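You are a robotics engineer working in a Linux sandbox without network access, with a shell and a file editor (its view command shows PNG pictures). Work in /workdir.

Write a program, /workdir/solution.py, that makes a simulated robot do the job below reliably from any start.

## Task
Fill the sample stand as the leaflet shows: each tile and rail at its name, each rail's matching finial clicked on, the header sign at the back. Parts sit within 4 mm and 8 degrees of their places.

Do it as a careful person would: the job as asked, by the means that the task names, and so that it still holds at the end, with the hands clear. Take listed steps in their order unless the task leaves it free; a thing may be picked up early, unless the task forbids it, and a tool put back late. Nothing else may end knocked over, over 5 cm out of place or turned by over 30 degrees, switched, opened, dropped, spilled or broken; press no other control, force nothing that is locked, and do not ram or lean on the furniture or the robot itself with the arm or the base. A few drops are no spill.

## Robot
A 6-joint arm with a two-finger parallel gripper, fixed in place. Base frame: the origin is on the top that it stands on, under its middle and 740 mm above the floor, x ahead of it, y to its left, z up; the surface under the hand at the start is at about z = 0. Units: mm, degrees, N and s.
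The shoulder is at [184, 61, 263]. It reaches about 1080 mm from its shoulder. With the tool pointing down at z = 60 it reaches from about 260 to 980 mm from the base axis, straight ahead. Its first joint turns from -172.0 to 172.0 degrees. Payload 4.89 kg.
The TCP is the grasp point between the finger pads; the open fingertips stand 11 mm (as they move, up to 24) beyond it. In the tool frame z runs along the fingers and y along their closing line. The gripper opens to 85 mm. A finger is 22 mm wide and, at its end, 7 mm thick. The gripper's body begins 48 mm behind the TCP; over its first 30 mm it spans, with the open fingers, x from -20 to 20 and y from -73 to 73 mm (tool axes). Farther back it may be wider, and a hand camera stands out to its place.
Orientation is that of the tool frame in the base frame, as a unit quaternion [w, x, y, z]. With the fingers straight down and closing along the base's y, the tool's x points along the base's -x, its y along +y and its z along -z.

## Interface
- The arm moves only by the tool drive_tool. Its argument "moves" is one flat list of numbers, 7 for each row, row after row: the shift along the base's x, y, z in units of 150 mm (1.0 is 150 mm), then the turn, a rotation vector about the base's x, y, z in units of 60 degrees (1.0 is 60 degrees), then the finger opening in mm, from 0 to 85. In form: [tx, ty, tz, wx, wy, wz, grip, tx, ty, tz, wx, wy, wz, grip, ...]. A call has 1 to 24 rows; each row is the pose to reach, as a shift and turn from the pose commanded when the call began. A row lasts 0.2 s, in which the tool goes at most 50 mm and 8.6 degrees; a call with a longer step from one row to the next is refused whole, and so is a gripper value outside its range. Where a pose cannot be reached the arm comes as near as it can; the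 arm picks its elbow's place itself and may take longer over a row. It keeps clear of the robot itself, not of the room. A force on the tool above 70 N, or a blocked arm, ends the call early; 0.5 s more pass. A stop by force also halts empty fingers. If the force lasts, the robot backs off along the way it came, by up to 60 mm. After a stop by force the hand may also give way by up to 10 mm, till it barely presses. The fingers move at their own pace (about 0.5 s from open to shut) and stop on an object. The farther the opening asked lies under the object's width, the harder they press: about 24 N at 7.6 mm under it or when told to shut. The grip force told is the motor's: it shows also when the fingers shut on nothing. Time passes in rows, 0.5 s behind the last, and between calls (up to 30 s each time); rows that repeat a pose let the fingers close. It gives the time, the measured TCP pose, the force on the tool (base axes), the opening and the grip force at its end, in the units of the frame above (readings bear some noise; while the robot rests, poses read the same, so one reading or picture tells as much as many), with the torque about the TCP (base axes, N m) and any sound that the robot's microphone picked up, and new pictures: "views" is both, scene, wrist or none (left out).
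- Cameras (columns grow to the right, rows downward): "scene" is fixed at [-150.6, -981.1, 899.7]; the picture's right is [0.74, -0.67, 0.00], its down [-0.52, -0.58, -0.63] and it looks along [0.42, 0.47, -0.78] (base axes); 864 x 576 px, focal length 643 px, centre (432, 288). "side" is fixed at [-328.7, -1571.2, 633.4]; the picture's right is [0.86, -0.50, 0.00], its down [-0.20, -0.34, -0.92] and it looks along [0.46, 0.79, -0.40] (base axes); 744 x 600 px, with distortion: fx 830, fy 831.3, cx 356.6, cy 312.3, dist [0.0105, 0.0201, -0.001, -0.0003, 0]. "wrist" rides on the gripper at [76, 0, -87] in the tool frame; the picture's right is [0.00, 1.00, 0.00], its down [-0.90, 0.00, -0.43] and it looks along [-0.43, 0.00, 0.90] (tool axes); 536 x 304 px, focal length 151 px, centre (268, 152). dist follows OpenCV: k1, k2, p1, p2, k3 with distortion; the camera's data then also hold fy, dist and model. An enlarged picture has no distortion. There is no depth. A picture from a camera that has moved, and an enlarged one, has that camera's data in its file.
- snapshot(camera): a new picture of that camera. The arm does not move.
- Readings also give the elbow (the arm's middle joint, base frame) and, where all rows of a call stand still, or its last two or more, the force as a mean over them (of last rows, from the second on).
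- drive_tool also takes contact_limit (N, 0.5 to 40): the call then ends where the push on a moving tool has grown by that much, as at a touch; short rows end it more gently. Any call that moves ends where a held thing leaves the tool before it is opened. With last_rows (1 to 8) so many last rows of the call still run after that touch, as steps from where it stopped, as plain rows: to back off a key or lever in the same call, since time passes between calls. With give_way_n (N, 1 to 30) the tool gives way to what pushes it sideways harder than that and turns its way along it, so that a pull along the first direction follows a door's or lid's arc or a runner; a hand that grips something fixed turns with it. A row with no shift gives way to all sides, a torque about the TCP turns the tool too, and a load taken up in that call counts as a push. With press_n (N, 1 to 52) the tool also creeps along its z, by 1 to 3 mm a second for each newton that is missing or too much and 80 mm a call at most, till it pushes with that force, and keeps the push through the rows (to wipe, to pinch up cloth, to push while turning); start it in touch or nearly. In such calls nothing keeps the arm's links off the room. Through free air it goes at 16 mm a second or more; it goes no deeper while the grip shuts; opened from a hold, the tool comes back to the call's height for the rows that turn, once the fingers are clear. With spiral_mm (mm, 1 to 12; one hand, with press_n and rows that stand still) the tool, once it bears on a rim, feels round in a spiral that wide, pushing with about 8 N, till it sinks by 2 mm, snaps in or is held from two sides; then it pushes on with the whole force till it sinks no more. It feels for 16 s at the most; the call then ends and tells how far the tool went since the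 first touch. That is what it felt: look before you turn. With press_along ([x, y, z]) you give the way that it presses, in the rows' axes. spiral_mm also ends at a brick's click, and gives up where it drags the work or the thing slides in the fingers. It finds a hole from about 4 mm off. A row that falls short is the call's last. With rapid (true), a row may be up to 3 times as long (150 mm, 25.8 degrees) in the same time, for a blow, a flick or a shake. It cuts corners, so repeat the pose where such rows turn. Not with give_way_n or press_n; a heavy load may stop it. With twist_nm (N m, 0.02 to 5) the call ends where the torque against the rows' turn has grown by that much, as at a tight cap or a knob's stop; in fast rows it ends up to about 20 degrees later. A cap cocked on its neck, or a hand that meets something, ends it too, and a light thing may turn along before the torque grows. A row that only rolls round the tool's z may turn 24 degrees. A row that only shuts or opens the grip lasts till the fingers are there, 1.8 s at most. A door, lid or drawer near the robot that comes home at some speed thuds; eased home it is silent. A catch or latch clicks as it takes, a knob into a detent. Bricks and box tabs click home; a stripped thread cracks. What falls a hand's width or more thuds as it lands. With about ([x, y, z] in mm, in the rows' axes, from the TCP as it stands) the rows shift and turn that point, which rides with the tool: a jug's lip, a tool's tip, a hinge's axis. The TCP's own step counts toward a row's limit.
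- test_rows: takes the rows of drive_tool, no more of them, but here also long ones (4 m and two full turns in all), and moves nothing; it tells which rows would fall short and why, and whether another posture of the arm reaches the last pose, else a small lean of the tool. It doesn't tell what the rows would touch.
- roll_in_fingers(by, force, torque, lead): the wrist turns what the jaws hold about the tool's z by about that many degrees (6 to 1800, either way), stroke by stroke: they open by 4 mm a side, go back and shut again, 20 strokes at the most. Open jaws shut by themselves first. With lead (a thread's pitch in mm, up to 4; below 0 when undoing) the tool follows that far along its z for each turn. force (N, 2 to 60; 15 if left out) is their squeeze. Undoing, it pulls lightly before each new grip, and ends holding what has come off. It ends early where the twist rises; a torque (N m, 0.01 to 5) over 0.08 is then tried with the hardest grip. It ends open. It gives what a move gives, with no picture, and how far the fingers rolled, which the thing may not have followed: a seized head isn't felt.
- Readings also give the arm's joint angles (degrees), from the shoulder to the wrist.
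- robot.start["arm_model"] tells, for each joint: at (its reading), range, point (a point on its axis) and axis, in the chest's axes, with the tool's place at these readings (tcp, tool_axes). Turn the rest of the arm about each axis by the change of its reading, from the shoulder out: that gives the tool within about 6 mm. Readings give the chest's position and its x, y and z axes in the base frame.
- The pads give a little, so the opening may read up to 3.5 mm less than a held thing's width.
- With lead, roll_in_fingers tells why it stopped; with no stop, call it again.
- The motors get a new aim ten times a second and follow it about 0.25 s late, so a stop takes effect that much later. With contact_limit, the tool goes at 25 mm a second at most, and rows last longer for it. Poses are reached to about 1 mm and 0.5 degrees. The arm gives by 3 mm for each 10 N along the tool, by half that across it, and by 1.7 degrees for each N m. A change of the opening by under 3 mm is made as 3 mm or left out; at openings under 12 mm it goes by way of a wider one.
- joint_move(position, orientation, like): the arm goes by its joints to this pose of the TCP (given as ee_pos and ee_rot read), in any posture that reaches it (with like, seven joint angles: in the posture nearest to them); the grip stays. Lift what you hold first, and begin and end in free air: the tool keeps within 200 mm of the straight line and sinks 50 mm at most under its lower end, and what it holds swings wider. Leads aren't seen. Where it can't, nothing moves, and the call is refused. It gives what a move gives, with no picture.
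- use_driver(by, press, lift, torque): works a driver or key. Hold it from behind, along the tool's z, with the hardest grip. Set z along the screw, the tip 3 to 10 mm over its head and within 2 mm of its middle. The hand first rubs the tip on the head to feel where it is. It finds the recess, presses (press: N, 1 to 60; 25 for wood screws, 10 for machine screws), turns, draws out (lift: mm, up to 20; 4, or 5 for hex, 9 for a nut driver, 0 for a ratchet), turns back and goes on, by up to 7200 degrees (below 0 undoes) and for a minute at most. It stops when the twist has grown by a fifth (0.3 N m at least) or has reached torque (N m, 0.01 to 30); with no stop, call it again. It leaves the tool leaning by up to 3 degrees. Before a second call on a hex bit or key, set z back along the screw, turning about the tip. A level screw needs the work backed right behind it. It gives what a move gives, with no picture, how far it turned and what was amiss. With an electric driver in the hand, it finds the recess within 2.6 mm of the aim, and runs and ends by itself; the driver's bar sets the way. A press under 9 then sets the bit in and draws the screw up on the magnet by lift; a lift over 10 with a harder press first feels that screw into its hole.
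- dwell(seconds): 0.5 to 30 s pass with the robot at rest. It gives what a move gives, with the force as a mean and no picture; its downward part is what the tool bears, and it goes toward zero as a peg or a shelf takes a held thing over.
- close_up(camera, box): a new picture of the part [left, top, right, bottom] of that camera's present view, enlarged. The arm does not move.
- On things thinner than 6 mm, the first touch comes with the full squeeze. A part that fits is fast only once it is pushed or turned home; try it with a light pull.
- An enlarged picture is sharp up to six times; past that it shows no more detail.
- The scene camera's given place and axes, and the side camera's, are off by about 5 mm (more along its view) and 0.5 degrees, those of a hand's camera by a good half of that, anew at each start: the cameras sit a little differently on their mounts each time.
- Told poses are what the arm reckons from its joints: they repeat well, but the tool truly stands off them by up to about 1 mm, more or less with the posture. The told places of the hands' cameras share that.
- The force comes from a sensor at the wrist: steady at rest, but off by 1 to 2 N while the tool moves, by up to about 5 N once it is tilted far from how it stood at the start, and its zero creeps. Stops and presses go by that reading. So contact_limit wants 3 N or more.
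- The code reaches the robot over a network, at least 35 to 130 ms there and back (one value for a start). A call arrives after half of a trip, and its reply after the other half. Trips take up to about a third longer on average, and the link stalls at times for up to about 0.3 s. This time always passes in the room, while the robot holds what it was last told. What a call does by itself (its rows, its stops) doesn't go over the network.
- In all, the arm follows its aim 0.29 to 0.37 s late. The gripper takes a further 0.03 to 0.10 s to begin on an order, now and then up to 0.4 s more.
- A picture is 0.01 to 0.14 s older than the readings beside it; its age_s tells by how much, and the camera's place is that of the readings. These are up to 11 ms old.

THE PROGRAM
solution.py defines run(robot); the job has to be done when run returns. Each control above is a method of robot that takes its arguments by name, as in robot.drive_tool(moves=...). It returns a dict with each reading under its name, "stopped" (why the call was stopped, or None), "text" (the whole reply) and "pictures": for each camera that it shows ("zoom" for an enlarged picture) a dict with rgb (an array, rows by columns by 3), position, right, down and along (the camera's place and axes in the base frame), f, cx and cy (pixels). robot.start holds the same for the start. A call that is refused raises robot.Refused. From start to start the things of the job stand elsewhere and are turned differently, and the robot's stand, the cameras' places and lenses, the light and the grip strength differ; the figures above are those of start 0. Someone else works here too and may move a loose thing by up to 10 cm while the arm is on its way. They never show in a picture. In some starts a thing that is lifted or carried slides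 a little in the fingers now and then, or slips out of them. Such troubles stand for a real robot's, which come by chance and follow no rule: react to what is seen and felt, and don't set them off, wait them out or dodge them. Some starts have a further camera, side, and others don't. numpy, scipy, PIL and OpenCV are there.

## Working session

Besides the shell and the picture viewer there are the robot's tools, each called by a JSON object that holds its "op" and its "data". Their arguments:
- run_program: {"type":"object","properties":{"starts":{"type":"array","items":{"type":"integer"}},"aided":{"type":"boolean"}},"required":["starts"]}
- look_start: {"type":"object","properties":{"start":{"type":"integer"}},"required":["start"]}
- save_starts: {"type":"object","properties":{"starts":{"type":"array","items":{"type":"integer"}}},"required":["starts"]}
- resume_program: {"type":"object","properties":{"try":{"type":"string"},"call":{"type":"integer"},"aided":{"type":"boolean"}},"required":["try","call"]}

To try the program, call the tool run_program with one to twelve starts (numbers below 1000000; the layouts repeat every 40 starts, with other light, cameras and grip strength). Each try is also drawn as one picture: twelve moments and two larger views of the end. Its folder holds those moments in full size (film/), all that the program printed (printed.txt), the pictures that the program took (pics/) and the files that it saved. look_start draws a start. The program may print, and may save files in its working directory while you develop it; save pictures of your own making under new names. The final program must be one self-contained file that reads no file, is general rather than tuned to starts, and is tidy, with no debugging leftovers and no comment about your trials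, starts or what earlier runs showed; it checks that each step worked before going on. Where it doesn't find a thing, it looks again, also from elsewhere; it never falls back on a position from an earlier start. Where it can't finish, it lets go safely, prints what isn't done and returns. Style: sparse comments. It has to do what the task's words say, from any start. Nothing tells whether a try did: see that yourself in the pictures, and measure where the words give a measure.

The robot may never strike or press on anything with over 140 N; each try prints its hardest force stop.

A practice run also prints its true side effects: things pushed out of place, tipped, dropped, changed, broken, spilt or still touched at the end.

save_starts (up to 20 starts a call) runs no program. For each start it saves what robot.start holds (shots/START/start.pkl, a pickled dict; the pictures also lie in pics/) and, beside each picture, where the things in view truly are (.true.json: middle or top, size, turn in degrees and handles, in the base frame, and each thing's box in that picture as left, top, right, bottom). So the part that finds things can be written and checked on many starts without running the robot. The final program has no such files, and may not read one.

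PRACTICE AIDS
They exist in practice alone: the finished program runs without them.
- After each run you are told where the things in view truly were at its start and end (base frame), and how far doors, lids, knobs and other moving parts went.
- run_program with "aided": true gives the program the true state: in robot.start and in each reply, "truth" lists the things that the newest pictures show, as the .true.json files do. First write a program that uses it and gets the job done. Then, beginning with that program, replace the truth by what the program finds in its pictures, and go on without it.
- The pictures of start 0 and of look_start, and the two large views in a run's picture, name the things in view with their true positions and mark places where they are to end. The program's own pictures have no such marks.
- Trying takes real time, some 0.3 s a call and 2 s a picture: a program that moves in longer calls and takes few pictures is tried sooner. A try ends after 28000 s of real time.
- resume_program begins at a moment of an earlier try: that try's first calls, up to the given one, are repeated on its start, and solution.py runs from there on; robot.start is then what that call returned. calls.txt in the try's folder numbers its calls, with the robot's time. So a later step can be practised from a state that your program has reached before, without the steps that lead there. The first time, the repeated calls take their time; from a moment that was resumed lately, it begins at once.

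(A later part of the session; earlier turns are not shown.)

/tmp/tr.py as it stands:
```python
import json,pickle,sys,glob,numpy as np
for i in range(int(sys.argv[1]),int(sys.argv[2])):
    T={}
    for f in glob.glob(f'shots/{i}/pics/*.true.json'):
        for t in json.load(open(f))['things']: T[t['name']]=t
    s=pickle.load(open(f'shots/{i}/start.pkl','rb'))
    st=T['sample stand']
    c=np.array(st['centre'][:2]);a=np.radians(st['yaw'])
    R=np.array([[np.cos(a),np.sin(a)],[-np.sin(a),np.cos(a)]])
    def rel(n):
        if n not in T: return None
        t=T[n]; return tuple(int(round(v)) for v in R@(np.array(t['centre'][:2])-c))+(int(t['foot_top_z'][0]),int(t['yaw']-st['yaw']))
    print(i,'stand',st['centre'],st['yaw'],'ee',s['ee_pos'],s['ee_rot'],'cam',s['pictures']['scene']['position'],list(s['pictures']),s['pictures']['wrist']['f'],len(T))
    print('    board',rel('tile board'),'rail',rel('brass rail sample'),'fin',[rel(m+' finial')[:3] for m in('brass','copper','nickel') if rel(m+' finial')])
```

```bash
cd /workdir && python3 /tmp/tr.py 20 40; python3 - <<'E'
import json,glob
for i in (2,14,15):
    T={}
    for f in glob.glob(f'shots/{i}/pics/*.true.json'):
        for t in json.load(open(f))['things']: T[t['name']]=t
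    print(i)
    for t in T.values(): print('  ',{k:v for k,v in t.items() if k!='box'})
E
```

```text
20 stand [527.0, -322.0, 45.0] -178.0 ee [528.0, 117.8, 337.0] [-0.001, 0.001, 1.0, 0.0] cam [1526.7  240.3  907.2] ['scene', 'wrist', 'side'] 151.3 14
    board None rail (319, 48, 11, 2) fin [(406, -50, 9), (231, -88, 9), (207, -230, 0)]
21 stand [319.0, -473.0, 45.0] -93.0 ee [481.1, -168.9, 367.6] [0.0, -0.001, 1.0, 0.0] cam [ -102.9 -1130.2   762.6] ['scene', 'wrist', 'side'] 151.3 15
    board (-298, -15, 0, 3) rail (291, 72, 11, 1) fin [(348, -21, 9), (254, -132, 0), (228, -190, 0)]
22 stand [320.0, -482.0, 45.0] -91.0 ee [208.5, -582.3, 340.8] [0.0, 0.0, 1.0, 0.0] cam [-189.5 -928.6  929. ] ['scene', 'wrist', 'side'] 151.3 15
    board None rail (287, 55, 11, 1) fin [(458, -27, 0), (184, -186, 0), (289, -40, 9)]
23 stand [520.0, -300.0, 45.0] -180.0 ee [381.3, -317.8, 266.7] [0.0, -0.001, 1.0, 0.0] cam [1046.7   57.3  913.2] ['scene', 'wrist', 'side'] 151.3 16
    board None rail (305, 78, 11, 356) fin [(354, -21, 9), (205, -39, 9), (165, -180, 0)]
24 stand [304.0, -479.0, 45.0] -89.0 ee [232.6, -478.1, 296.4] [0.0, 0.0, 1.0, 0.0] cam [  422.5 -1018.6   932.3] ['scene', 'wrist', 'side'] 151.3 16
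    board (-301, 38, 0, 0) rail (292, 61, 11, -1) fin [(345, -35, 9), (233, -69, 9), (215, -175, 0)]
25 stand [528.0, -311.0, 45.0] -180.0 ee [463.8, -47.2, 303.3] [0.0, 0.0, 1.0, -0.001] cam [1024.2  220.7  839.8] ['scene', 'wrist', 'side'] 151.3 14
    board None rail (298, 59, 11, 360) fin [(385, -19, 9), (214, -165, -5), (188, -210, 0)]
26 stand [516.0, -323.0, 45.0] -175.0 ee [298.5, -363.5, 292.2] [0.0, 0.0, 1.0, 0.0] cam [1066.7  130.6  850.4] ['scene', 'wrist', 'side'] 151.3 16
    board None rail (289, 22, 11, 355) fin [(458, 37, 0), (221, -170, -6), (247, -184, 0)]
27 stand [312.0, -485.0, 45.0] -93.0 ee [275.7, -533.0, 322.3] [0.0, 0.0, 1.0, 0.0] cam [ -187.6 -1194.7   672.1] ['scene', 'wrist', 'side'] 151.3 16
    board None rail (282, 73, 11, 3) fin [(375, -18, 9), (233, -73, 9), (287, -22, 9)]
28 stand [524.0, -311.0, 45.0] 177.0 ee [267.6, -507.7, 359.4] [0.0, 0.0, 1.0, 0.0] cam [1082.6   68.1  843.2] ['scene', 'wrist', 'side'] 151.3 16
    board None rail (291, 74, 11, -357) fin [(461, 106, 0), (213, -18, 9), (204, -174, 0)]
29 stand [528.0, -310.0, 45.0] -179.0 ee [547.5, -154.7, 352.2] [0.0, 0.0, 1.0, 0.0] cam [-184.3  161.1  742. ] ['scene', 'wrist', 'side'] 151.3 14
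    board None rail (299, 55, 11, -1) fin [(390, -37, 9), (207, -190, 0), (315, -38, 9)]
30 stand [517.0, -307.0, 45.0] -179.0 ee [522.2, -213.3, 337.9] [-0.001, 0.0, 1.0, 0.0] cam [959.5 215.3 870.1] ['scene', 'wrist', 'side'] 151.3 14
    board None rail (288, 58, 11, -1) fin [(428, 77, 0), (144, -137, 0), (271, -166, 0)]
31 stand [520.0, -300.0, 45.0] -180.0 ee [461.9, -377.8, 321.5] [0.0, 0.001, 1.0, 0.0] cam [890.9 187.8 926.4] ['scene', 'wrist', 'side'] 151.3 16
    board None rail (290, 70, 11, 0) fin [(461, 43, 0), (202, -49, 9), (281, -57, 9)]
32 stand [520.0, -313.0, 45.0] -179.0 ee [475.8, -398.5, 290.7] [0.0, -0.002, 1.0, 0.0] cam [1205.6  182.7  656.8] ['scene', 'wrist', 'side'] 151.3 16
    board None rail (291, 52, 11, -1) fin [(372, -27, 9), (222, -66, 9), (205, -233, 0)]
33 stand [524.0, -310.0, 45.0] -178.0 ee [516.6, -129.8, 311.0] [0.0, 0.0, 1.0, -0.001] cam [1118.9  212.8  737.7] ['scene', 'wrist', 'side'] 151.3 14
    board None rail (296, 50, 11, -2) fin [(457, 53, 0), (201, -27, 9), (264, -92, 9)]
34 stand [521.0, -212.0, 45.0] -180.0 ee [544.7, -285.4, 348.9] [0.0, 0.0, 1.0, 0.0] cam [1181.7  484.3 1122.9] ['scene', 'wrist', 'side'] 151.3 15
    board (-304, 8, 0, 360) rail (304, 52, 11, 357) fin [(354, -46, 9), (156, -217, 0), (312, -47, 9)]
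35 stand [314.0, 418.0, 45.0] -93.0 ee [226.4, 369.4, 340.3] [0.0, 0.0, 1.0, 0.0] cam [-297.1  866.3  800.8] ['scene', 'wrist', 'side'] 151.3 15
    board None rail (283, 92, 11, 10) fin [(472, 78, 0), (245, -11, 9), (243, -204, 0)]
36 stand [470.0, -300.0, 45.0] -180.0 ee [314.3, -454.9, 299.7] [0.0, 0.0, 1.0, 0.0] cam [977.6 126.4 878.8] ['scene', 'wrist', 'side'] 151.3 16
    board None rail (290, 66, 11, 358) fin [(365, -26, 9), (169, -157, 0), (305, -25, 9)]
37 stand [470.0, -300.0, 45.0] -180.0 ee [460.2, -451.4, 369.7] [0.0, -0.001, 1.0, 0.0] cam [1000.   131.6  830.4] ['scene', 'wrist', 'side'] 151.3 15
    board None rail (290, 70, 11, 0) fin [(488, 20, 0), (226, -73, 9), (287, -72, 9)]
38 stand [311.0, -483.0, 45.0] -91.0 ee [557.4, -258.3, 267.5] [0.0, 0.0, 1.0, 0.0] cam [ -174.5 -1020.4   774.2] ['scene', 'wrist', 'side'] 151.3 15
    board (-308, 4, 0, 1) rail (286, 64, 11, 1) fin [(327, -130, 0), (272, -131, 0), (288, -31, 9)]
39 stand [300.0, -480.0, 45.0] -90.0 ee [409.2, -447.9, 370.0] [0.0, -0.001, 1.0, 0.0] cam [  -82.4 -1018.9   927.5] ['scene', 'wrist', 'side'] 151.3 14
    board None rail (290, 70, 11, 0) fin [(425, -95, 0), (238, -46, 9), (289, -93, -3)]
2
   {'name': 'sample stand', 'centre': [520.0, -300.0, 45.0], 'size': [330.0, 170.0, 90.0], 'yaw': -180.0, 'tilt': 0, 'foot_top_z': [0.0, 90.0]}
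   {'name': 'blue enamel tile', 'centre': [773.0, -311.0, 47.0], 'size': [54.0, 8.0, 72.0], 'yaw': 178.0, 'tilt': 0, 'foot_top_z': [11.0, 83.0]}
   {'name': 'red enamel tile', 'centre': [867.0, -374.0, 47.0], 'size': [54.0, 8.0, 72.0], 'yaw': 178.0, 'tilt': 0, 'foot_top_z': [11.0, 83.0]}
   {'name': 'cream enamel tile', 'centre': [776.0, -251.0, 47.0], 'size': [54.0, 8.0, 72.0], 'yaw': 178.0, 'tilt': 0, 'foot_top_z': [11.0, 83.0]}
   {'name': 'green enamel tile', 'centre': [872.0, -254.0, 47.0], 'size': [54.0, 8.0, 72.0], 'yaw': 178.0, 'tilt': 0, 'foot_top_z': [11.0, 83.0]}
   {'name': 'black enamel tile', 'centre': [771.0, -371.0, 47.0], 'size': [54.0, 8.0, 72.0], 'yaw': 178.0, 'tilt': 0, 'foot_top_z': [11.0, 83.0]}
   {'name': 'yellow enamel tile', 'centre': [869.0, -314.0, 47.0], 'size': [54.0, 8.0, 72.0], 'yaw': 178.0, 'tilt': 0, 'foot_top_z': [11.0, 83.0]}
   {'name': 'header sign', 'centre': [817.0, -427.0, 49.0], 'size': [180.0, 5.0, 75.0], 'yaw': 178.0, 'tilt': 0, 'foot_top_z': [11.0, 86.0]}
   {'name': 'brass rail sample', 'centre': [230.0, -370.0, 56.0], 'size': [20.0, 20.0, 90.0], 'yaw': -180.0, 'tilt': 0, 'foot_top_z': [11.0, 101.0]}
   {'name': 'copper rail sample', 'centre': [175.0, -370.0, 56.0], 'size': [20.0, 20.0, 90.0], 'yaw': -180.0, 'tilt': 0, 'foot_top_z': [11.0, 101.0]}
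   {'name': 'nickel rail sample', 'centre': [285.0, -370.0, 56.0], 'size': [20.0, 20.0, 90.0], 'yaw': -180.0, 'tilt': 0, 'foot_top_z': [11.0, 101.0]}
   {'name': 'brass finial', 'centre': [175.0, -275.0, 25.0], 'size': [27.0, 27.0, 32.0], 'yaw': 0.0, 'tilt': 0, 'foot_top_z': [9.0, 41.0]}
   {'name': 'copper finial', 'centre': [291.0, -168.0, 16.0], 'size': [27.0, 27.0, 32.0], 'yaw': 124.0, 'tilt': 0, 'foot_top_z': [0.0, 32.0]}
   {'name': 'nickel finial', 'centre': [241.0, -263.0, 25.0], 'size': [27.0, 27.0, 32.0], 'yaw': -128.0, 'tilt': 0, 'foot_top_z': [9.0, 41.0]}
   {'name': 'stand leaflet', 'centre': [231.0, -546.0, 133.0], 'size': [420.0, 193.0, 265.0], 'yaw': 177.0, 'tilt': 0, 'foot_top_z': [0.0, 265.0]}
   {'name': 'rail board', 'centre': [230.0, -320.0, 15.0], 'size': [190.0, 190.0, 29.0], 'yaw': -180.0, 'tilt': 0, 'foot_top_z': [0.0, 29.0]}
14
   {'name': 'sample stand', 'centre': [520.0, -300.0, 45.0], 'size': [330.0, 170.0, 90.0], 'yaw': 180.0, 'tilt': 0, 'foot_top_z': [0.0, 90.0]}
   {'name': 'blue enamel tile', 'centre': [769.0, -322.0, 47.0], 'size': [54.0, 8.0, 72.0], 'yaw': -178.0, 'tilt': 0, 'foot_top_z': [11.0, 83.0]}
   {'name': 'red enamel tile', 'centre': [867.0, -380.0, 47.0], 'size': [54.0, 8.0, 72.0], 'yaw': -178.0, 'tilt': 0, 'foot_top_z': [11.0, 83.0]}
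   {'name': 'cream enamel tile', 'centre': [768.0, -262.0, 47.0], 'size': [54.0, 8.0, 72.0], 'yaw': -178.0, 'tilt': 0, 'foot_top_z': [11.0, 83.0]}
   {'name': 'green enamel tile', 'centre': [864.0, -260.0, 47.0], 'size': [54.0, 8.0, 72.0], 'yaw': -178.0, 'tilt': 0, 'foot_top_z': [11.0, 83.0]}
   {'name': 'black enamel tile', 'centre': [771.0, -382.0, 47.0], 'size': [54.0, 8.0, 72.0], 'yaw': -178.0, 'tilt': 0, 'foot_top_z': [11.0, 83.0]}
   {'name': 'yellow enamel tile', 'centre': [865.0, -320.0, 47.0], 'size': [54.0, 8.0, 72.0], 'yaw': -178.0, 'tilt': 0, 'foot_top_z': [11.0, 83.0]}
   {'name': 'header sign', 'centre': [821.0, -436.0, 49.0], 'size': [180.0, 5.0, 75.0], 'yaw': -178.0, 'tilt': 0, 'foot_top_z': [11.0, 86.0]}
   {'name': 'brass rail sample', 'centre': [230.0, -370.0, 56.0], 'size': [20.0, 20.0, 90.0], 'yaw': -180.0, 'tilt': 0, 'foot_top_z': [11.0, 101.0]}
   {'name': 'copper rail sample', 'centre': [175.0, -370.0, 56.0], 'size': [20.0, 20.0, 90.0], 'yaw': -180.0, 'tilt': 0, 'foot_top_z': [11.0, 101.0]}
   {'name': 'nickel rail sample', 'centre': [285.0, -370.0, 56.0], 'size': [20.0, 20.0, 90.0], 'yaw': -180.0, 'tilt': 0, 'foot_top_z': [11.0, 101.0]}
   {'name': 'brass finial', 'centre': [32.0, -387.0, 16.0], 'size': [27.0, 27.0, 32.0], 'yaw': -166.0, 'tilt': 0, 'foot_top_z': [0.0, 32.0]}
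   {'name': 'copper finial', 'centre': [339.0, -287.0, 18.0], 'size': [27.0, 27.0, 32.0], 'yaw': 80.0, 'tilt': 55, 'foot_top_z': [-6.0, 41.0]}
   {'name': 'nickel finial', 'centre': [294.0, -145.0, 16.0], 'size': [27.0, 27.0, 32.0], 'yaw': 120.0, 'tilt': 0, 'foot_top_z': [0.0, 32.0]}
15
   {'name': 'sample stand', 'centre': [518.0, -306.0, 45.0], 'size': [330.0, 170.0, 90.0], 'yaw': 178.0, 'tilt': 0, 'foot_top_z': [0.0, 90.0]}
   {'name': 'blue enamel tile', 'centre': [777.0, -305.0, 47.0], 'size': [54.0, 8.0, 72.0], 'yaw': 180.0, 'tilt': 0, 'foot_top_z': [11.0, 83.0]}
   {'name': 'red enamel tile', 'centre': [873.0, -365.0, 47.0], 'size': [54.0, 8.0, 72.0], 'yaw': 180.0, 'tilt': 0, 'foot_top_z': [11.0, 83.0]}
   {'name': 'cream enamel tile', 'centre': [777.0, -245.0, 47.0], 'size': [54.0, 8.0, 72.0], 'yaw': 180.0, 'tilt': 0, 'foot_top_z': [11.0, 83.0]}
   {'name': 'green enamel tile', 'centre': [873.0, -245.0, 47.0], 'size': [54.0, 8.0, 72.0], 'yaw': 180.0, 'tilt': 0, 'foot_top_z': [11.0, 83.0]}
   {'name': 'black enamel tile', 'centre': [777.0, -365.0, 47.0], 'size': [54.0, 8.0, 72.0], 'yaw': 180.0, 'tilt': 0, 'foot_top_z': [11.0, 83.0]}
   {'name': 'yellow enamel tile', 'centre': [873.0, -305.0, 47.0], 'size': [54.0, 8.0, 72.0], 'yaw': 180.0, 'tilt': 0, 'foot_top_z': [11.0, 83.0]}
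   {'name': 'header sign', 'centre': [825.0, -420.0, 49.0], 'size': [180.0, 5.0, 75.0], 'yaw': 180.0, 'tilt': 0, 'foot_top_z': [11.0, 86.0]}
   {'name': 'brass rail sample', 'centre': [216.0, -382.0, 56.0], 'size': [20.0, 20.0, 90.0], 'yaw': -175.0, 'tilt': 0, 'foot_top_z': [11.0, 101.0]}
   {'name': 'copper rail sample', 'centre': [161.0, -386.0, 56.0], 'size': [20.0, 20.0, 90.0], 'yaw': -175.0, 'tilt': 0, 'foot_top_z': [11.0, 101.0]}
   {'name': 'nickel rail sample', 'centre': [270.0, -377.0, 56.0], 'size': [20.0, 20.0, 90.0], 'yaw': -175.0, 'tilt': 0, 'foot_top_z': [11.0, 101.0]}
   {'name': 'brass finial', 'centre': [153.0, -291.0, 25.0], 'size': [27.0, 27.0, 32.0], 'yaw': 5.0, 'tilt': 0, 'foot_top_z': [9.0, 41.0]}
   {'name': 'copper finial', 'centre': [327.0, -151.0, 16.0], 'size': [27.0, 27.0, 32.0], 'yaw': -109.0, 'tilt': 0, 'foot_top_z': [0.0, 32.0]}
   {'name': 'nickel finial', 'centre': [259.0, -173.0, 16.0], 'size': [27.0, 27.0, 32.0], 'yaw': -69.0, 'tilt': 0, 'foot_top_z': [0.0, 32.0]}
   {'name': 'tile board', 'centre': [825.0, -320.0, 14.0], 'size': [220.0, 260.0, 27.0], 'yaw': 180.0, 'tilt': 0, 'foot_top_z': [0.0, 27.0]}
   {'name': 'rail board', 'centre': [212.0, -332.0, 15.0], 'size': [190.0, 190.0, 29.0], 'yaw': -175.0, 'tilt': 0, 'foot_top_z': [0.0, 29.0]}
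```

```bash
cd /workdir && python3 - <<'E'
import json,glob
for i in range(40):
    T={}
    for f in glob.glob(f'shots/{i}/pics/*.true.json'):
        for t in json.load(open(f))['things']: T[t['name']]=t
    for t in T.values():
        if t['tilt']: print(i,{k:v for k,v in t.items() if k!='box'})
    print(i,[(n,T[n]['centre'][:2],T[n]['yaw']) for n in T if 'leaflet' in n or 'finial' in n])
E
python3 -c "
from PIL import Image
import numpy as np
for g in range(2):
    L=[[14,25,26,39],[35,24,19,29]][g]
    ims=[Image.open(f'shots/{i}/pics/000_scene.png') for i in L]
    W=max(i.size[0] for i in ims);H=max(i.size[1] for i in ims)
    M=Image.new('RGB',(2*W,2*H))
    for k,i in enumerate(ims): M.paste(i,((k%2)*W,(k//2)*H))
    M.save(f'/tmp/m{g}.png')
"
```

```text
0 [('brass finial', [254.0, -909.0], -146.0), ('copper finial', [179.0, -767.0], -18.0), ('nickel finial', [236.0, -782.0], 20.0)]
1 [('brass finial', [190.0, -174.0], -1.0), ('copper finial', [322.0, -175.0], -79.0), ('nickel finial', [234.0, -231.0], 24.0)]
2 [('brass finial', [175.0, -275.0], 0.0), ('copper finial', [291.0, -168.0], 124.0), ('nickel finial', [241.0, -263.0], -128.0), ('stand leaflet', [231.0, -546.0], 177.0)]
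3 [('brass finial', [209.0, -172.0], -157.0), ('copper finial', [274.0, -226.0], 73.0), ('nickel finial', [230.0, -275.0], 0.0), ('stand leaflet', [251.0, -547.0], 178.0)]
4 [('brass finial', [46.0, -319.0], -7.0), ('copper finial', [344.0, -169.0], -118.0), ('nickel finial', [224.0, -253.0], -84.0), ('stand leaflet', [232.0, -559.0], -176.0)]
5 [('brass finial', [272.0, -839.0], 92.0), ('copper finial', [221.0, -752.0], 143.0), ('nickel finial', [271.0, -784.0], 92.0)]
6 [('brass finial', [175.0, -275.0], 0.0), ('copper finial', [302.0, -236.0], 0.0), ('nickel finial', [297.0, -179.0], 121.0), ('stand leaflet', [250.0, -575.0], 180.0)]
7 [('brass finial', [79.0, -314.0], -91.0), ('copper finial', [293.0, -236.0], -11.0), ('nickel finial', [233.0, -266.0], -159.0)]
8 [('brass finial', [60.0, -310.0], -67.0), ('copper finial', [301.0, -228.0], 149.0), ('nickel finial', [230.0, -275.0], 0.0)]
9 [('brass finial', [201.0, -275.0], -75.0), ('copper finial', [316.0, -288.0], -122.0), ('nickel finial', [253.0, -154.0], -87.0), ('stand leaflet', [219.0, -559.0], 178.0)]
10 [('brass finial', [275.0, -825.0], 90.0), ('copper finial', [169.0, -727.0], 164.0), ('nickel finial', [275.0, -770.0], 90.0)]
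11 [('brass finial', [203.0, -273.0], -59.0), ('copper finial', [328.0, -162.0], 21.0), ('nickel finial', [263.0, -152.0], 167.0)]
12 [('brass finial', [300.0, -848.0], 95.0), ('copper finial', [111.0, -701.0], 60.0), ('nickel finial', [275.0, -770.0], 90.0)]
13 [('brass finial', [175.0, -186.0], 171.0), ('copper finial', [283.0, -291.0], 1.0), ('nickel finial', [310.0, -120.0], -85.0)]
14 {'name': 'copper finial', 'centre': [339.0, -287.0, 18.0], 'size': [27.0, 27.0, 32.0], 'yaw': 80.0, 'tilt': 55, 'foot_top_z': [-6.0, 41.0]}
14 [('brass finial', [32.0, -387.0], -166.0), ('copper finial', [339.0, -287.0], 80.0), ('nickel finial', [294.0, -145.0], 120.0)]
15 [('brass finial', [153.0, -291.0], 5.0), ('copper finial', [327.0, -151.0], -109.0), ('nickel finial', [259.0, -173.0], -69.0)]
16 [('brass finial', [281.0, -936.0], 0.0), ('copper finial', [177.0, -734.0], 137.0), ('nickel finial', [275.0, -770.0], 90.0)]
17 [('brass finial', [91.0, -297.0], 88.0), ('copper finial', [343.0, -25.0], -144.0), ('nickel finial', [230.0, -175.0], 0.0), ('stand leaflet', [284.0, -450.0], 174.0)]
18 [('brass finial', [44.0, -281.0], -28.0), ('copper finial', [319.0, -145.0], 139.0), ('nickel finial', [347.0, -69.0], -83.0)]
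19 [('brass finial', [175.0, -275.0], 0.0), ('copper finial', [321.0, -246.0], 127.0), ('nickel finial', [325.0, -159.0], 11.0)]
20 [('brass finial', [119.0, -286.0], 114.0), ('copper finial', [293.0, -242.0], -12.0), ('nickel finial', [312.0, -99.0], 9.0)]
21 [('brass finial', [280.0, -819.0], 88.0), ('copper finial', [174.0, -720.0], -55.0), ('nickel finial', [117.0, -691.0], -70.0)]
22 [('brass finial', [285.0, -939.0], 152.0), ('copper finial', [131.0, -663.0], 139.0), ('nickel finial', [275.0, -770.0], 90.0)]
23 [('brass finial', [166.0, -279.0], -4.0), ('copper finial', [315.0, -261.0], -130.0), ('nickel finial', [355.0, -120.0], 62.0), ('stand leaflet', [272.0, -570.0], -180.0)]
24 [('brass finial', [275.0, -825.0], 90.0), ('copper finial', [239.0, -713.0], -36.0), ('nickel finial', [133.0, -697.0], 86.0)]
25 {'name': 'copper finial', 'centre': [314.0, -146.0, 13.0], 'size': [27.0, 27.0, 32.0], 'yaw': -175.0, 'tilt': 83, 'foot_top_z': [-5.0, 31.0]}
25 [('brass finial', [143.0, -292.0], 162.0), ('copper finial', [314.0, -146.0], -175.0), ('nickel finial', [340.0, -101.0], -157.0)]
26 {'name': 'copper finial', 'centre': [281.0, -173.0, 13.0], 'size': [27.0, 27.0, 32.0], 'yaw': -112.0, 'tilt': 90, 'foot_top_z': [-6.0, 32.0]}
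26 [('brass finial', [63.0, -400.0], -102.0), ('copper finial', [281.0, -173.0], -112.0), ('nickel finial', [254.0, -161.0], 124.0), ('stand leaflet', [247.0, -553.0], 177.0)]
27 [('brass finial', [274.0, -859.0], -33.0), ('copper finial', [227.0, -714.0], 111.0), ('nickel finial', [275.0, -770.0], 90.0), ('stand leaflet', [553.0, -771.0], -94.0)]
28 [('brass finial', [58.0, -393.0], 10.0), ('copper finial', [312.0, -282.0], -135.0), ('nickel finial', [329.0, -127.0], -34.0), ('stand leaflet', [248.0, -564.0], -178.0)]
29 [('brass finial', [137.0, -280.0], -51.0), ('copper finial', [318.0, -124.0], 51.0), ('nickel finial', [212.0, -278.0], 115.0)]
30 [('brass finial', [90.0, -391.0], -51.0), ('copper finial', [371.0, -173.0], 12.0), ('nickel finial', [243.0, -146.0], -69.0)]
31 [('brass finial', [59.0, -343.0], 36.0), ('copper finial', [318.0, -251.0], 121.0), ('nickel finial', [239.0, -243.0], -129.0), ('stand leaflet', [267.0, -559.0], -178.0)]
32 [('brass finial', [148.0, -292.0], -57.0), ('copper finial', [297.0, -251.0], 71.0), ('nickel finial', [311.0, -84.0], 25.0), ('stand leaflet', [273.0, -557.0], 179.0)]
33 [('brass finial', [69.0, -379.0], -4.0), ('copper finial', [322.0, -290.0], 15.0), ('nickel finial', [257.0, -227.0], 58.0)]
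34 [('brass finial', [167.0, -166.0], -3.0), ('copper finial', [365.0, 5.0], 134.0), ('nickel finial', [209.0, -165.0], 172.0)]
35 [('brass finial', [367.0, -57.0], 17.0), ('copper finial', [290.0, 174.0], 97.0), ('nickel finial', [98.0, 186.0], 163.0)]
36 [('brass finial', [105.0, -274.0], 127.0), ('copper finial', [301.0, -143.0], -46.0), ('nickel finial', [165.0, -275.0], -171.0), ('stand leaflet', [222.0, -546.0], 176.0)]
37 [('brass finial', [-18.0, -320.0], 112.0), ('copper finial', [244.0, -227.0], -109.0), ('nickel finial', [183.0, -228.0], 127.0), ('stand leaflet', [220.0, -561.0], -176.0)]
38 [('brass finial', [175.0, -808.0], -65.0), ('copper finial', [175.0, -753.0], -136.0), ('nickel finial', [275.0, -770.0], 90.0)]
39 {'name': 'nickel finial', 'centre': [207.0, -769.0, 13.0], 'size': [27.0, 27.0, 32.0], 'yaw': 96.0, 'tilt': 90, 'foot_top_z': [-3.0, 30.0]}
39 [('brass finial', [205.0, -905.0], -61.0), ('copper finial', [254.0, -718.0], -123.0), ('nickel finial', [207.0, -769.0], 96.0)]
```

View /tmp/m0.png

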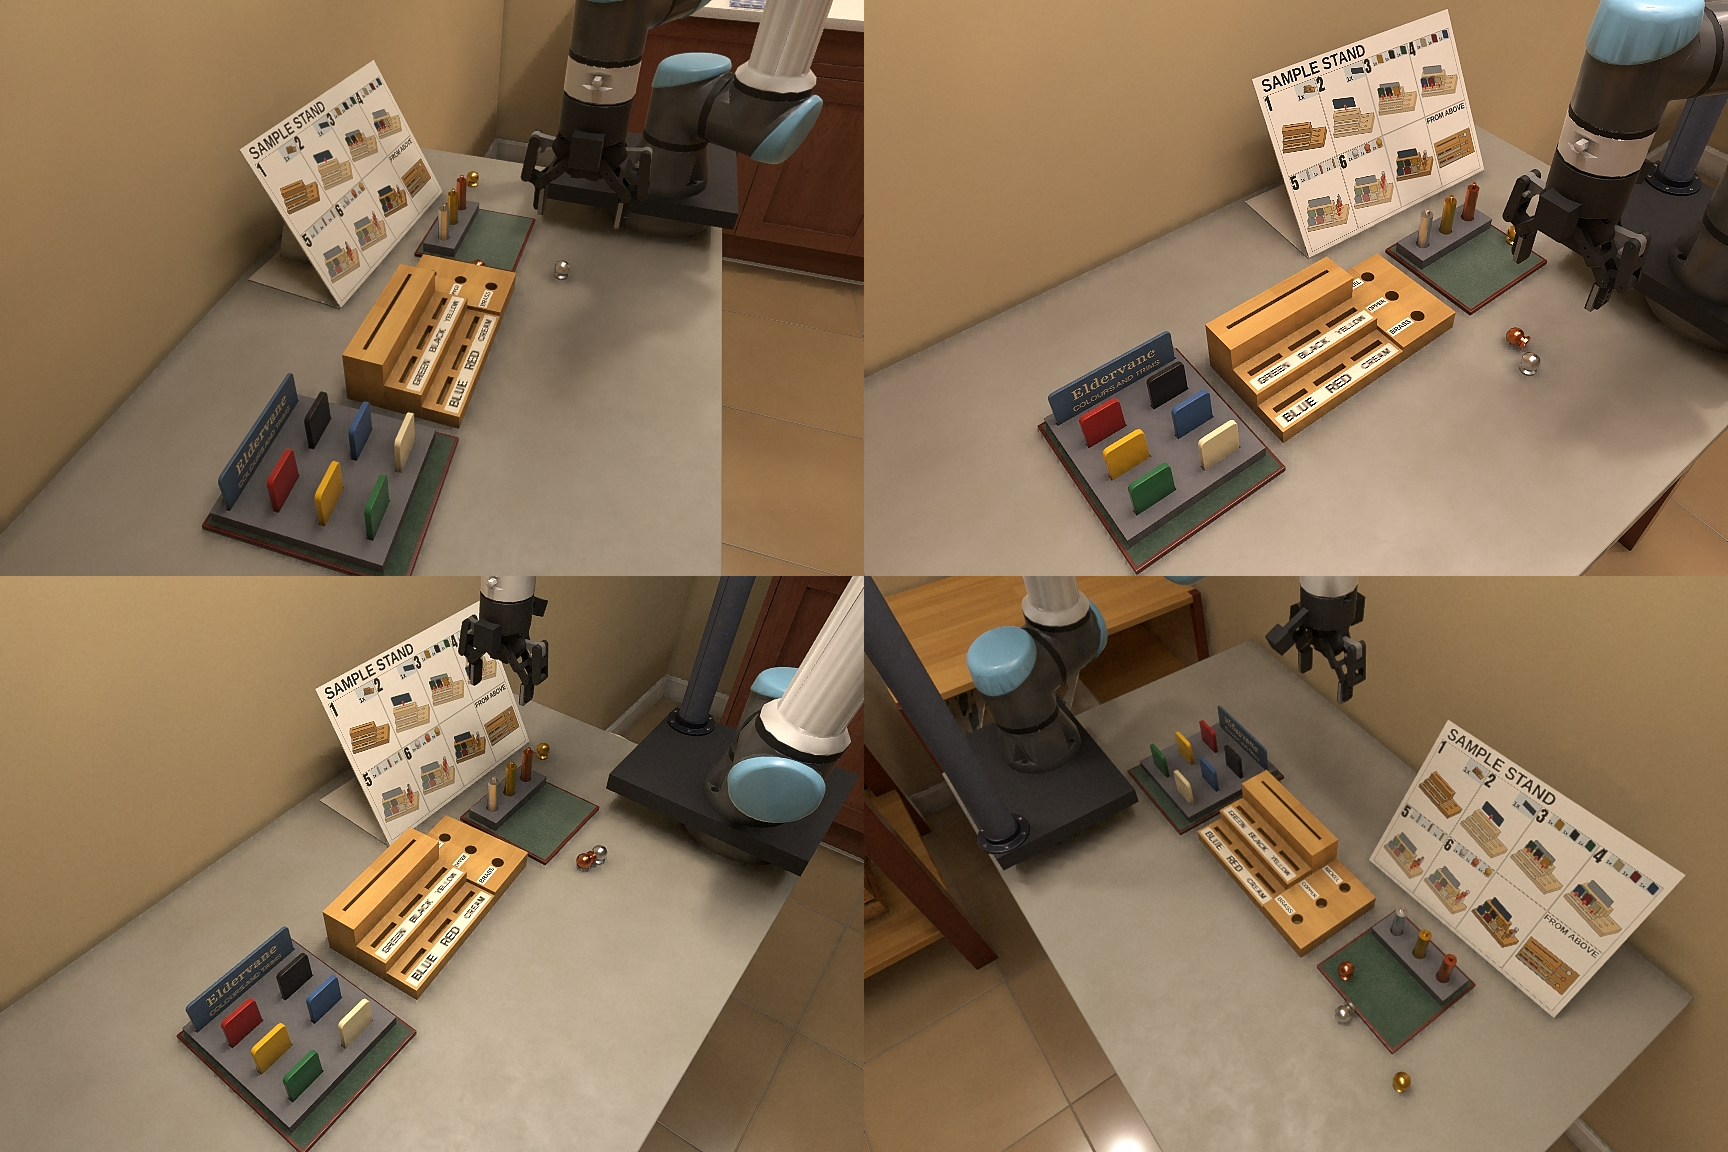

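View /tmp/m1.png

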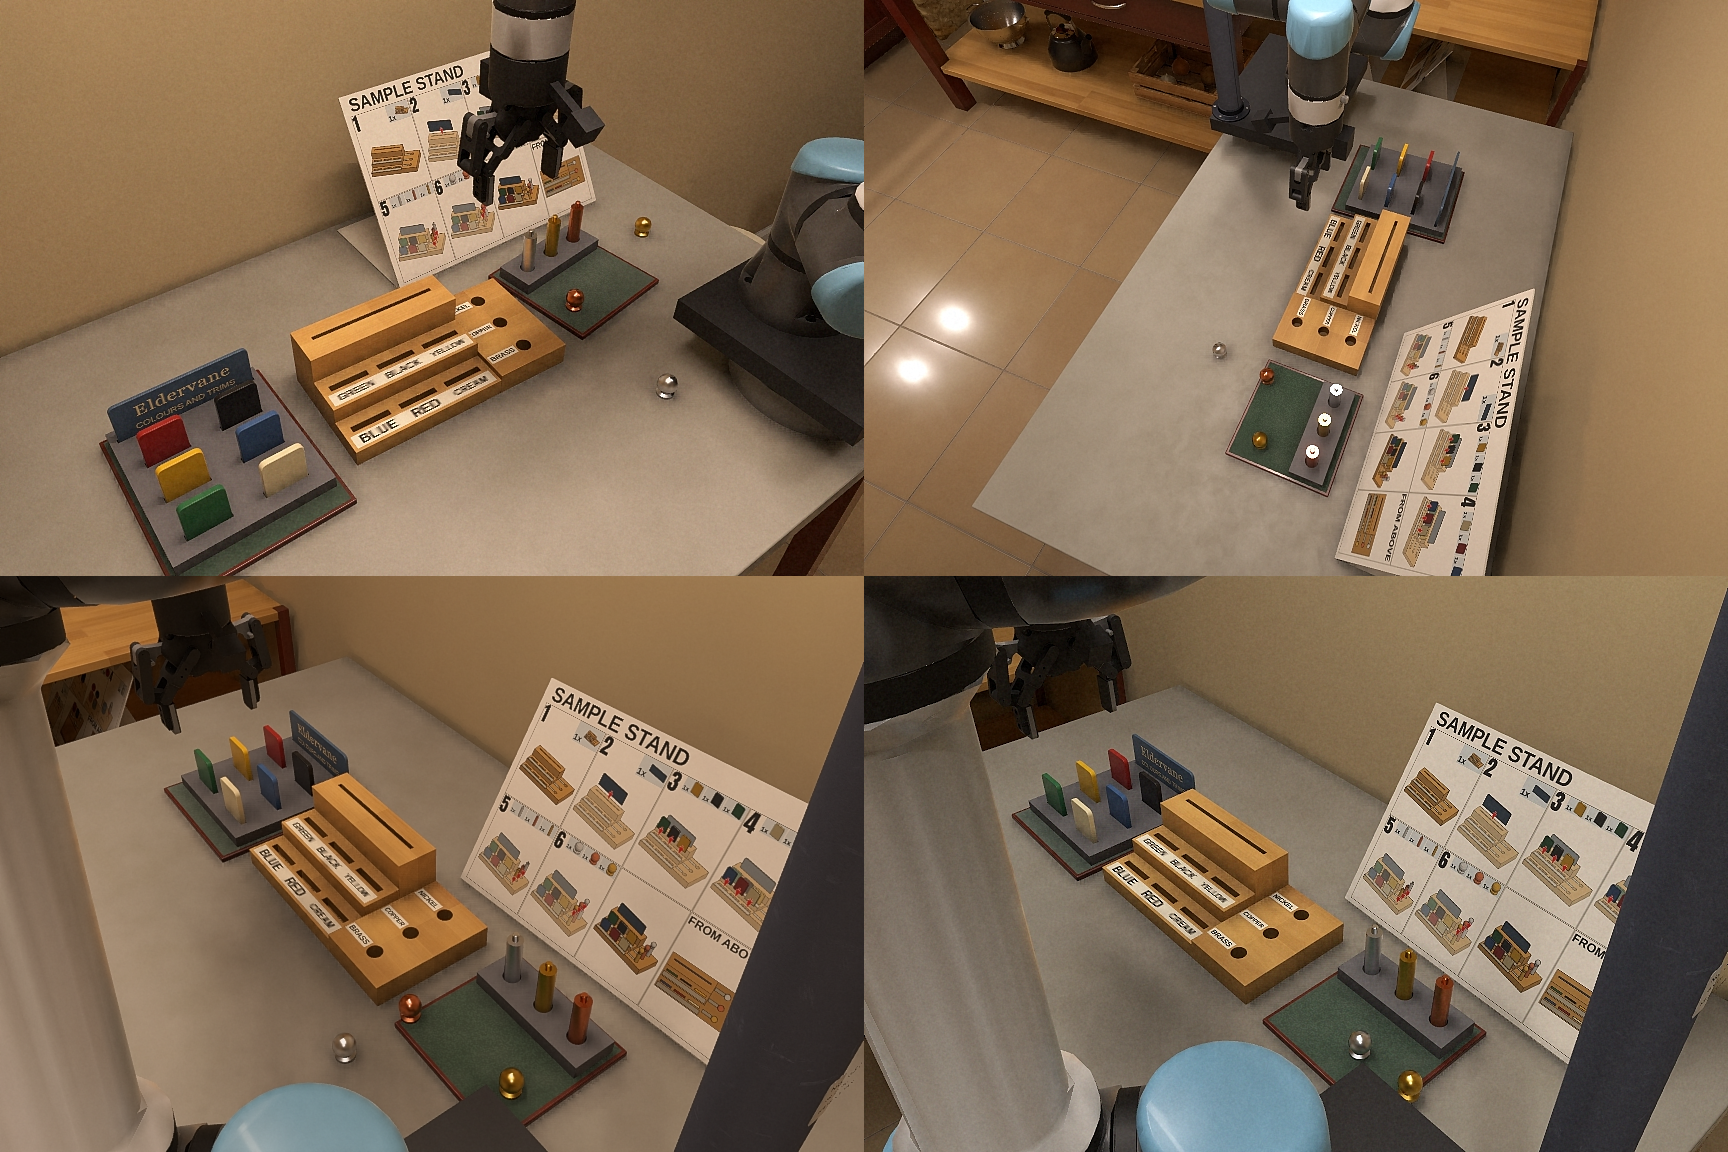

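```bash
cd /workdir && cat > solution.py <<'E'
import numpy as np
def run(robot):
    print([k for k in dir(robot) if not k.startswith('_')])
    print(robot.start.keys())
    for cam,box in [('side',[430,175,730,455]),('side',[430,280,580,400]),('side',[540,330,690,450]),('side',[440,330,560,440]),('side',[360,410,460,480]),('scene',[330,185,545,390]),('scene',[240,125,420,285]),('scene',[470,330,670,530]),('wrist',[0,0,100,60])]:
        r=robot.close_up(camera=cam,box=box)
        print(r['text'])
        print({c:{a:(b.shape if a=='rgb' else b) for a,b in p.items()} for c,p in r['pictures'].items()})
E
```

```text
(no output)
```

{"op": "run_program", "data": {"starts": [0], "aided": true}}

```text
start 0: the program ran to its end; ended at 1 s after 9 calls; force stops 0; side effects: none; picture: runs/003_start0/film.png
truly, at the start (base frame, mm): sample stand middle [317.0, -470.0, 45.0], turned -89.0 degrees; blue enamel tile middle [305.0, -223.0, 47.0], turned -90.0 degrees; red enamel tile middle [365.0, -127.0, 47.0], turned -90.0 degrees; cream enamel tile middle [245.0, -223.0, 47.0], turned -90.0 degrees; green enamel tile middle [245.0, -127.0, 47.0], turned -90.0 degrees; black enamel tile middle [365.0, -223.0, 47.0], turned -90.0 degrees; yellow enamel tile middle [305.0, -127.0, 47.0], turned -90.0 degrees; header sign middle [420.0, -175.0, 49.0], turned -90.0 degrees; brass rail sample middle [366.0, -777.0, 56.0], turned -92.0 degrees; copper rail sample middle [364.0, -832.0, 56.0], turned -92.0 degrees; nickel rail sample middle [368.0, -722.0, 56.0], turned -92.0 degrees; brass finial middle [254.0, -909.0, 16.0], turned -146.0 degrees; copper finial middle [179.0, -767.0, 16.0], turned -18.0 degrees; nickel finial middle [236.0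, -782.0, 25.0], turned 20.0 degrees; tile board middle [320.0, -175.0, 14.0], turned -90.0 degrees
truly, at the end (base frame, mm): sample stand middle [317.0, -470.0, 45.0], turned -89.0 degrees; blue enamel tile middle [305.0, -223.0, 47.0], turned -90.0 degrees; red enamel tile middle [365.0, -127.0, 47.0], turned -90.0 degrees; cream enamel tile middle [245.0, -223.0, 47.0], turned -90.0 degrees; green enamel tile middle [245.0, -127.0, 47.0], turned -90.0 degrees; black enamel tile middle [365.0, -223.0, 47.0], turned -90.0 degrees; yellow enamel tile middle [305.0, -127.0, 47.0], turned -90.0 degrees; header sign middle [420.0, -175.0, 49.0], turned -90.0 degrees; brass rail sample middle [366.0, -777.0, 56.0], turned -92.0 degrees; copper rail sample middle [364.0, -832.0, 56.0], turned -92.0 degrees; nickel rail sample middle [368.0, -722.0, 56.0], turned -92.0 degrees; brass finial middle [254.0, -909.0, 16.0], turned -146.0 degrees; copper finial middle [179.0, -767.0, 16.0], turned -18.0 degrees; nickel finial middle [236.0, -782.0, 25.0], turned 20.0 degrees; tile board middle [320.0, -175.0, 14.0], turned -90.0 degrees
s an f, cx and cy of its own
{'zoom': {'position': array([ -328.7, -1571.2,   633.4]), 'right': array([ 0.8645, -0.5027,  0.    ]), 'down': array([-0.2   , -0.344 , -0.9174]), 'along': array([ 0.4611,  0.7931, -0.398 ]), 'f': 4119.4, 'cx': -364.2, 'cy': 164.1, 'age_s': 0.109, 'rgb': (603, 744, 3)}}
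4.98 times; it has an f, cx and cy of its own
{'zoom': {'position': array([ -328.7, -1571.2,   633.4]), 'right': array([ 0.8645, -0.5027,  0.    ]), 'down': array([-0.2   , -0.344 , -0.9174]), 'along': array([ 0.4611,  0.7931, -0.398 ]), 'f': 4131.0, 'cx': -912.5, 'cy': -84.8, 'age_s': 0.123, 'rgb': (603, 744, 3)}}
5.49 times; it has an f, cx and cy of its own
{'zoom': {'position': array([ -328.7, -1571.2,   633.4]), 'right': array([ 0.8645, -0.5027,  0.    ]), 'down': array([-0.2   , -0.344 , -0.9174]), 'along': array([ 0.4611,  0.7931, -0.398 ]), 'f': 4557.6, 'cx': -415.2, 'cy': -97.3, 'age_s': 0.137, 'rgb': (603, 744, 3)}}
7.44 times; it has an f, cx and cy of its own
{'zoom': {'position': array([ -328.7, -1571.2,   633.4]), 'right': array([ 0.8645, -0.5027,  0.    ]), 'down': array([-0.2   , -0.344 , -0.9174]), 'along': array([ 0.4611,  0.7931, -0.398 ]), 'f': 6174.0, 'cx': -25.6, 'cy': -684.5, 'age_s': 0.107, 'rgb': (603, 744, 3)}}
2.81 times; it has an f, cx and cy of its own
{'zoom': {'position': array([-150.6, -981.1,  899.7]), 'right': array([ 0.7427, -0.6696,  0.    ]), 'down': array([-0.5211, -0.5781, -0.6279]), 'along': array([ 0.4204,  0.4664, -0.7783]), 'f': 1806.0, 'cx': 416.5, 'cy': 289.4, 'age_s': 0.117, 'rgb': (576, 864, 3)}}
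3.60 times; it has an f, cx and cy of its own
{'zoom': {'position': array([-150.6, -981.1,  899.7]), 'right': array([ 0.7427, -0.6696,  0.    ]), 'down': array([-0.5211, -0.5781, -0.6279]), 'along': array([ 0.4204,  0.4664, -0.7783]), 'f': 2314.0, 'cx': 799.2, 'cy': 586.8, 'age_s': 0.121, 'rgb': (576, 864, 3)}}
2.88 times; it has an f, cx and cy of its own
{'zoom': {'position': array([-150.6, -981.1,  899.7]), 'right': array([ 0.7427, -0.6696,  0.    ]), 'down': array([-0.5211, -0.5781, -0.6279]), 'along': array([ 0.4204,  0.4664, -0.7783]), 'f': 1851.2, 'cx': 34.6, 'cy': -121.0, 'age_s': 0.125, 'rgb': (576, 864, 3)}}
5.07 times; it has an f, cx and cy of its own
{'zoom': {'position': array([ 308.1, -351.8,  399. ]), 'right': array([-0.0032,  1.    , -0.    ]), 'down': array([0.9022, 0.0029, 0.4312]), 'along': array([ 0.4312,  0.0014, -0.9023]), 'f': 766.6, 'cx': 1357.9, 'cy': 770.1, 'age_s': 0.124, 'rgb': (304, 536, 3)}}
```

```bash
cd /workdir && ls runs/003_start0 runs/003_start0/pics; head -c 1500 runs/003_start0/printed.txt; cat runs/003_start0/calls.txt; cat > /tmp/mont.py <<'E'
import sys
from PIL import Image
out,cols,scale=sys.argv[1],int(sys.argv[2]),float(sys.argv[3])
ims=[Image.open(f).convert('RGB') for f in sys.argv[4:]]
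ims=[i.resize((int(i.size[0]*scale),int(i.size[1]*scale)),Image.LANCZOS) for i in ims]
W=max(i.size[0] for i in ims);H=max(i.size[1] for i in ims)
M=Image.new('RGB',(cols*W,((len(ims)+cols-1)//cols)*H))
for k,i in enumerate(ims): M.paste(i,((k%cols)*W,(k//cols)*H))
M.save(out)
E
F=($(ls runs/003_start0/pics/*zoom*.png)); python3 /tmp/mont.py /tmp/a.png 2 1 ${F[@]:0:4}; python3 /tmp/mont.py /tmp/b.png 2 1 ${F[@]:4:4}
```

```text
runs/003_start0:
calls.txt
film
film.png
pics
printed.txt
solution.py

runs/003_start0/pics:
000_scene.json
000_scene.png
000_side.json
000_side.png
000_wrist.json
000_wrist.png
001_zoom.json
001_zoom.png
002_zoom.json
002_zoom.png
003_zoom.json
003_zoom.png
004_zoom.json
004_zoom.png
005_zoom.json
005_zoom.png
006_zoom.json
006_zoom.png
007_zoom.json
007_zoom.png
008_zoom.json
008_zoom.png
009_zoom.json
009_zoom.png
['Refused', 'start']
dict_keys(['stopped', 'text', 'clock', 'ee_pos', 'ee_rot', 'force', 'moment', 'opening', 'finger_force', 'joint angles', 'elbow', 'chest position', 'chest axes', 'truth', 'pictures', 'arm_model'])
2.16 times; it has an f, cx and cy of its own
{'zoom': {'position': array([ -328.7, -1571.2,   633.4]), 'right': array([ 0.8645, -0.5027,  0.    ]), 'down': array([-0.2   , -0.344 , -0.9174]), 'along': array([ 0.4611,  0.7931, -0.398 ]), 'f': 1790.9, 'cx': -92.6, 'cy': 295.4, 'age_s': 0.129, 'rgb': (603, 744, 3)}}
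4.96 times; it has an f, cx and cy of its own
{'zoom': {'position': array([ -328.7, -1571.2,   633.4]), 'right': array([ 0.8645, -0.5027,  0.    ]), 'down': array([-0.2   , -0.344 , -0.9174]), 'along': array([ 0.4611,  0.7931, -0.398 ]), 'f': 4119.4, 'cx': -364.2, 'cy': 164.1, 'age_s': 0.109, 'rgb': (603, 744, 3)}}
4.98 times; it has an f, cx and cy of its own
{'zoom': {'position': array([ -328.7, -1571.2,   633.4]), 'right': array([ 0.8645, -0.5027,  0.    ]), 'down': array([-0.2   , -0.344 , -0.9174]), 'along': array([ 0.4611,  0.7931, -0.398 ]), 'f': 4131.0, 'cx': -912.5, 'cy': -84.8, 'age_s': 0.123, 'rgb': (603, 744, 3)}}
5.49 times; it has an f, cx and cy of its own
{'zoom': {'position': array([ -328.7, -1571.2,   633.4]), 'right': array([ 0.8645, -0.5027,  0.    ]), 'down': array([-0.2   , -0.344 , -0.9174]), 'along': array([ 0.4611,  0.7931, -0.398 ]), 'f': 4557.6, 'cx': -415.2, 'cy': -97.3, 'age_s': 0.137, 'rgb': (603, 744, 3)}}
7.44 times; it 1 0.1 s close_up
2 0.2 s close_up
3 0.2 s close_up
4 0.3 s close_up
5 0.4 s close_up
6 0.5 s close_up
7 0.6 s close_up
8 0.6 s close_up
9 0.7 s close_up
```

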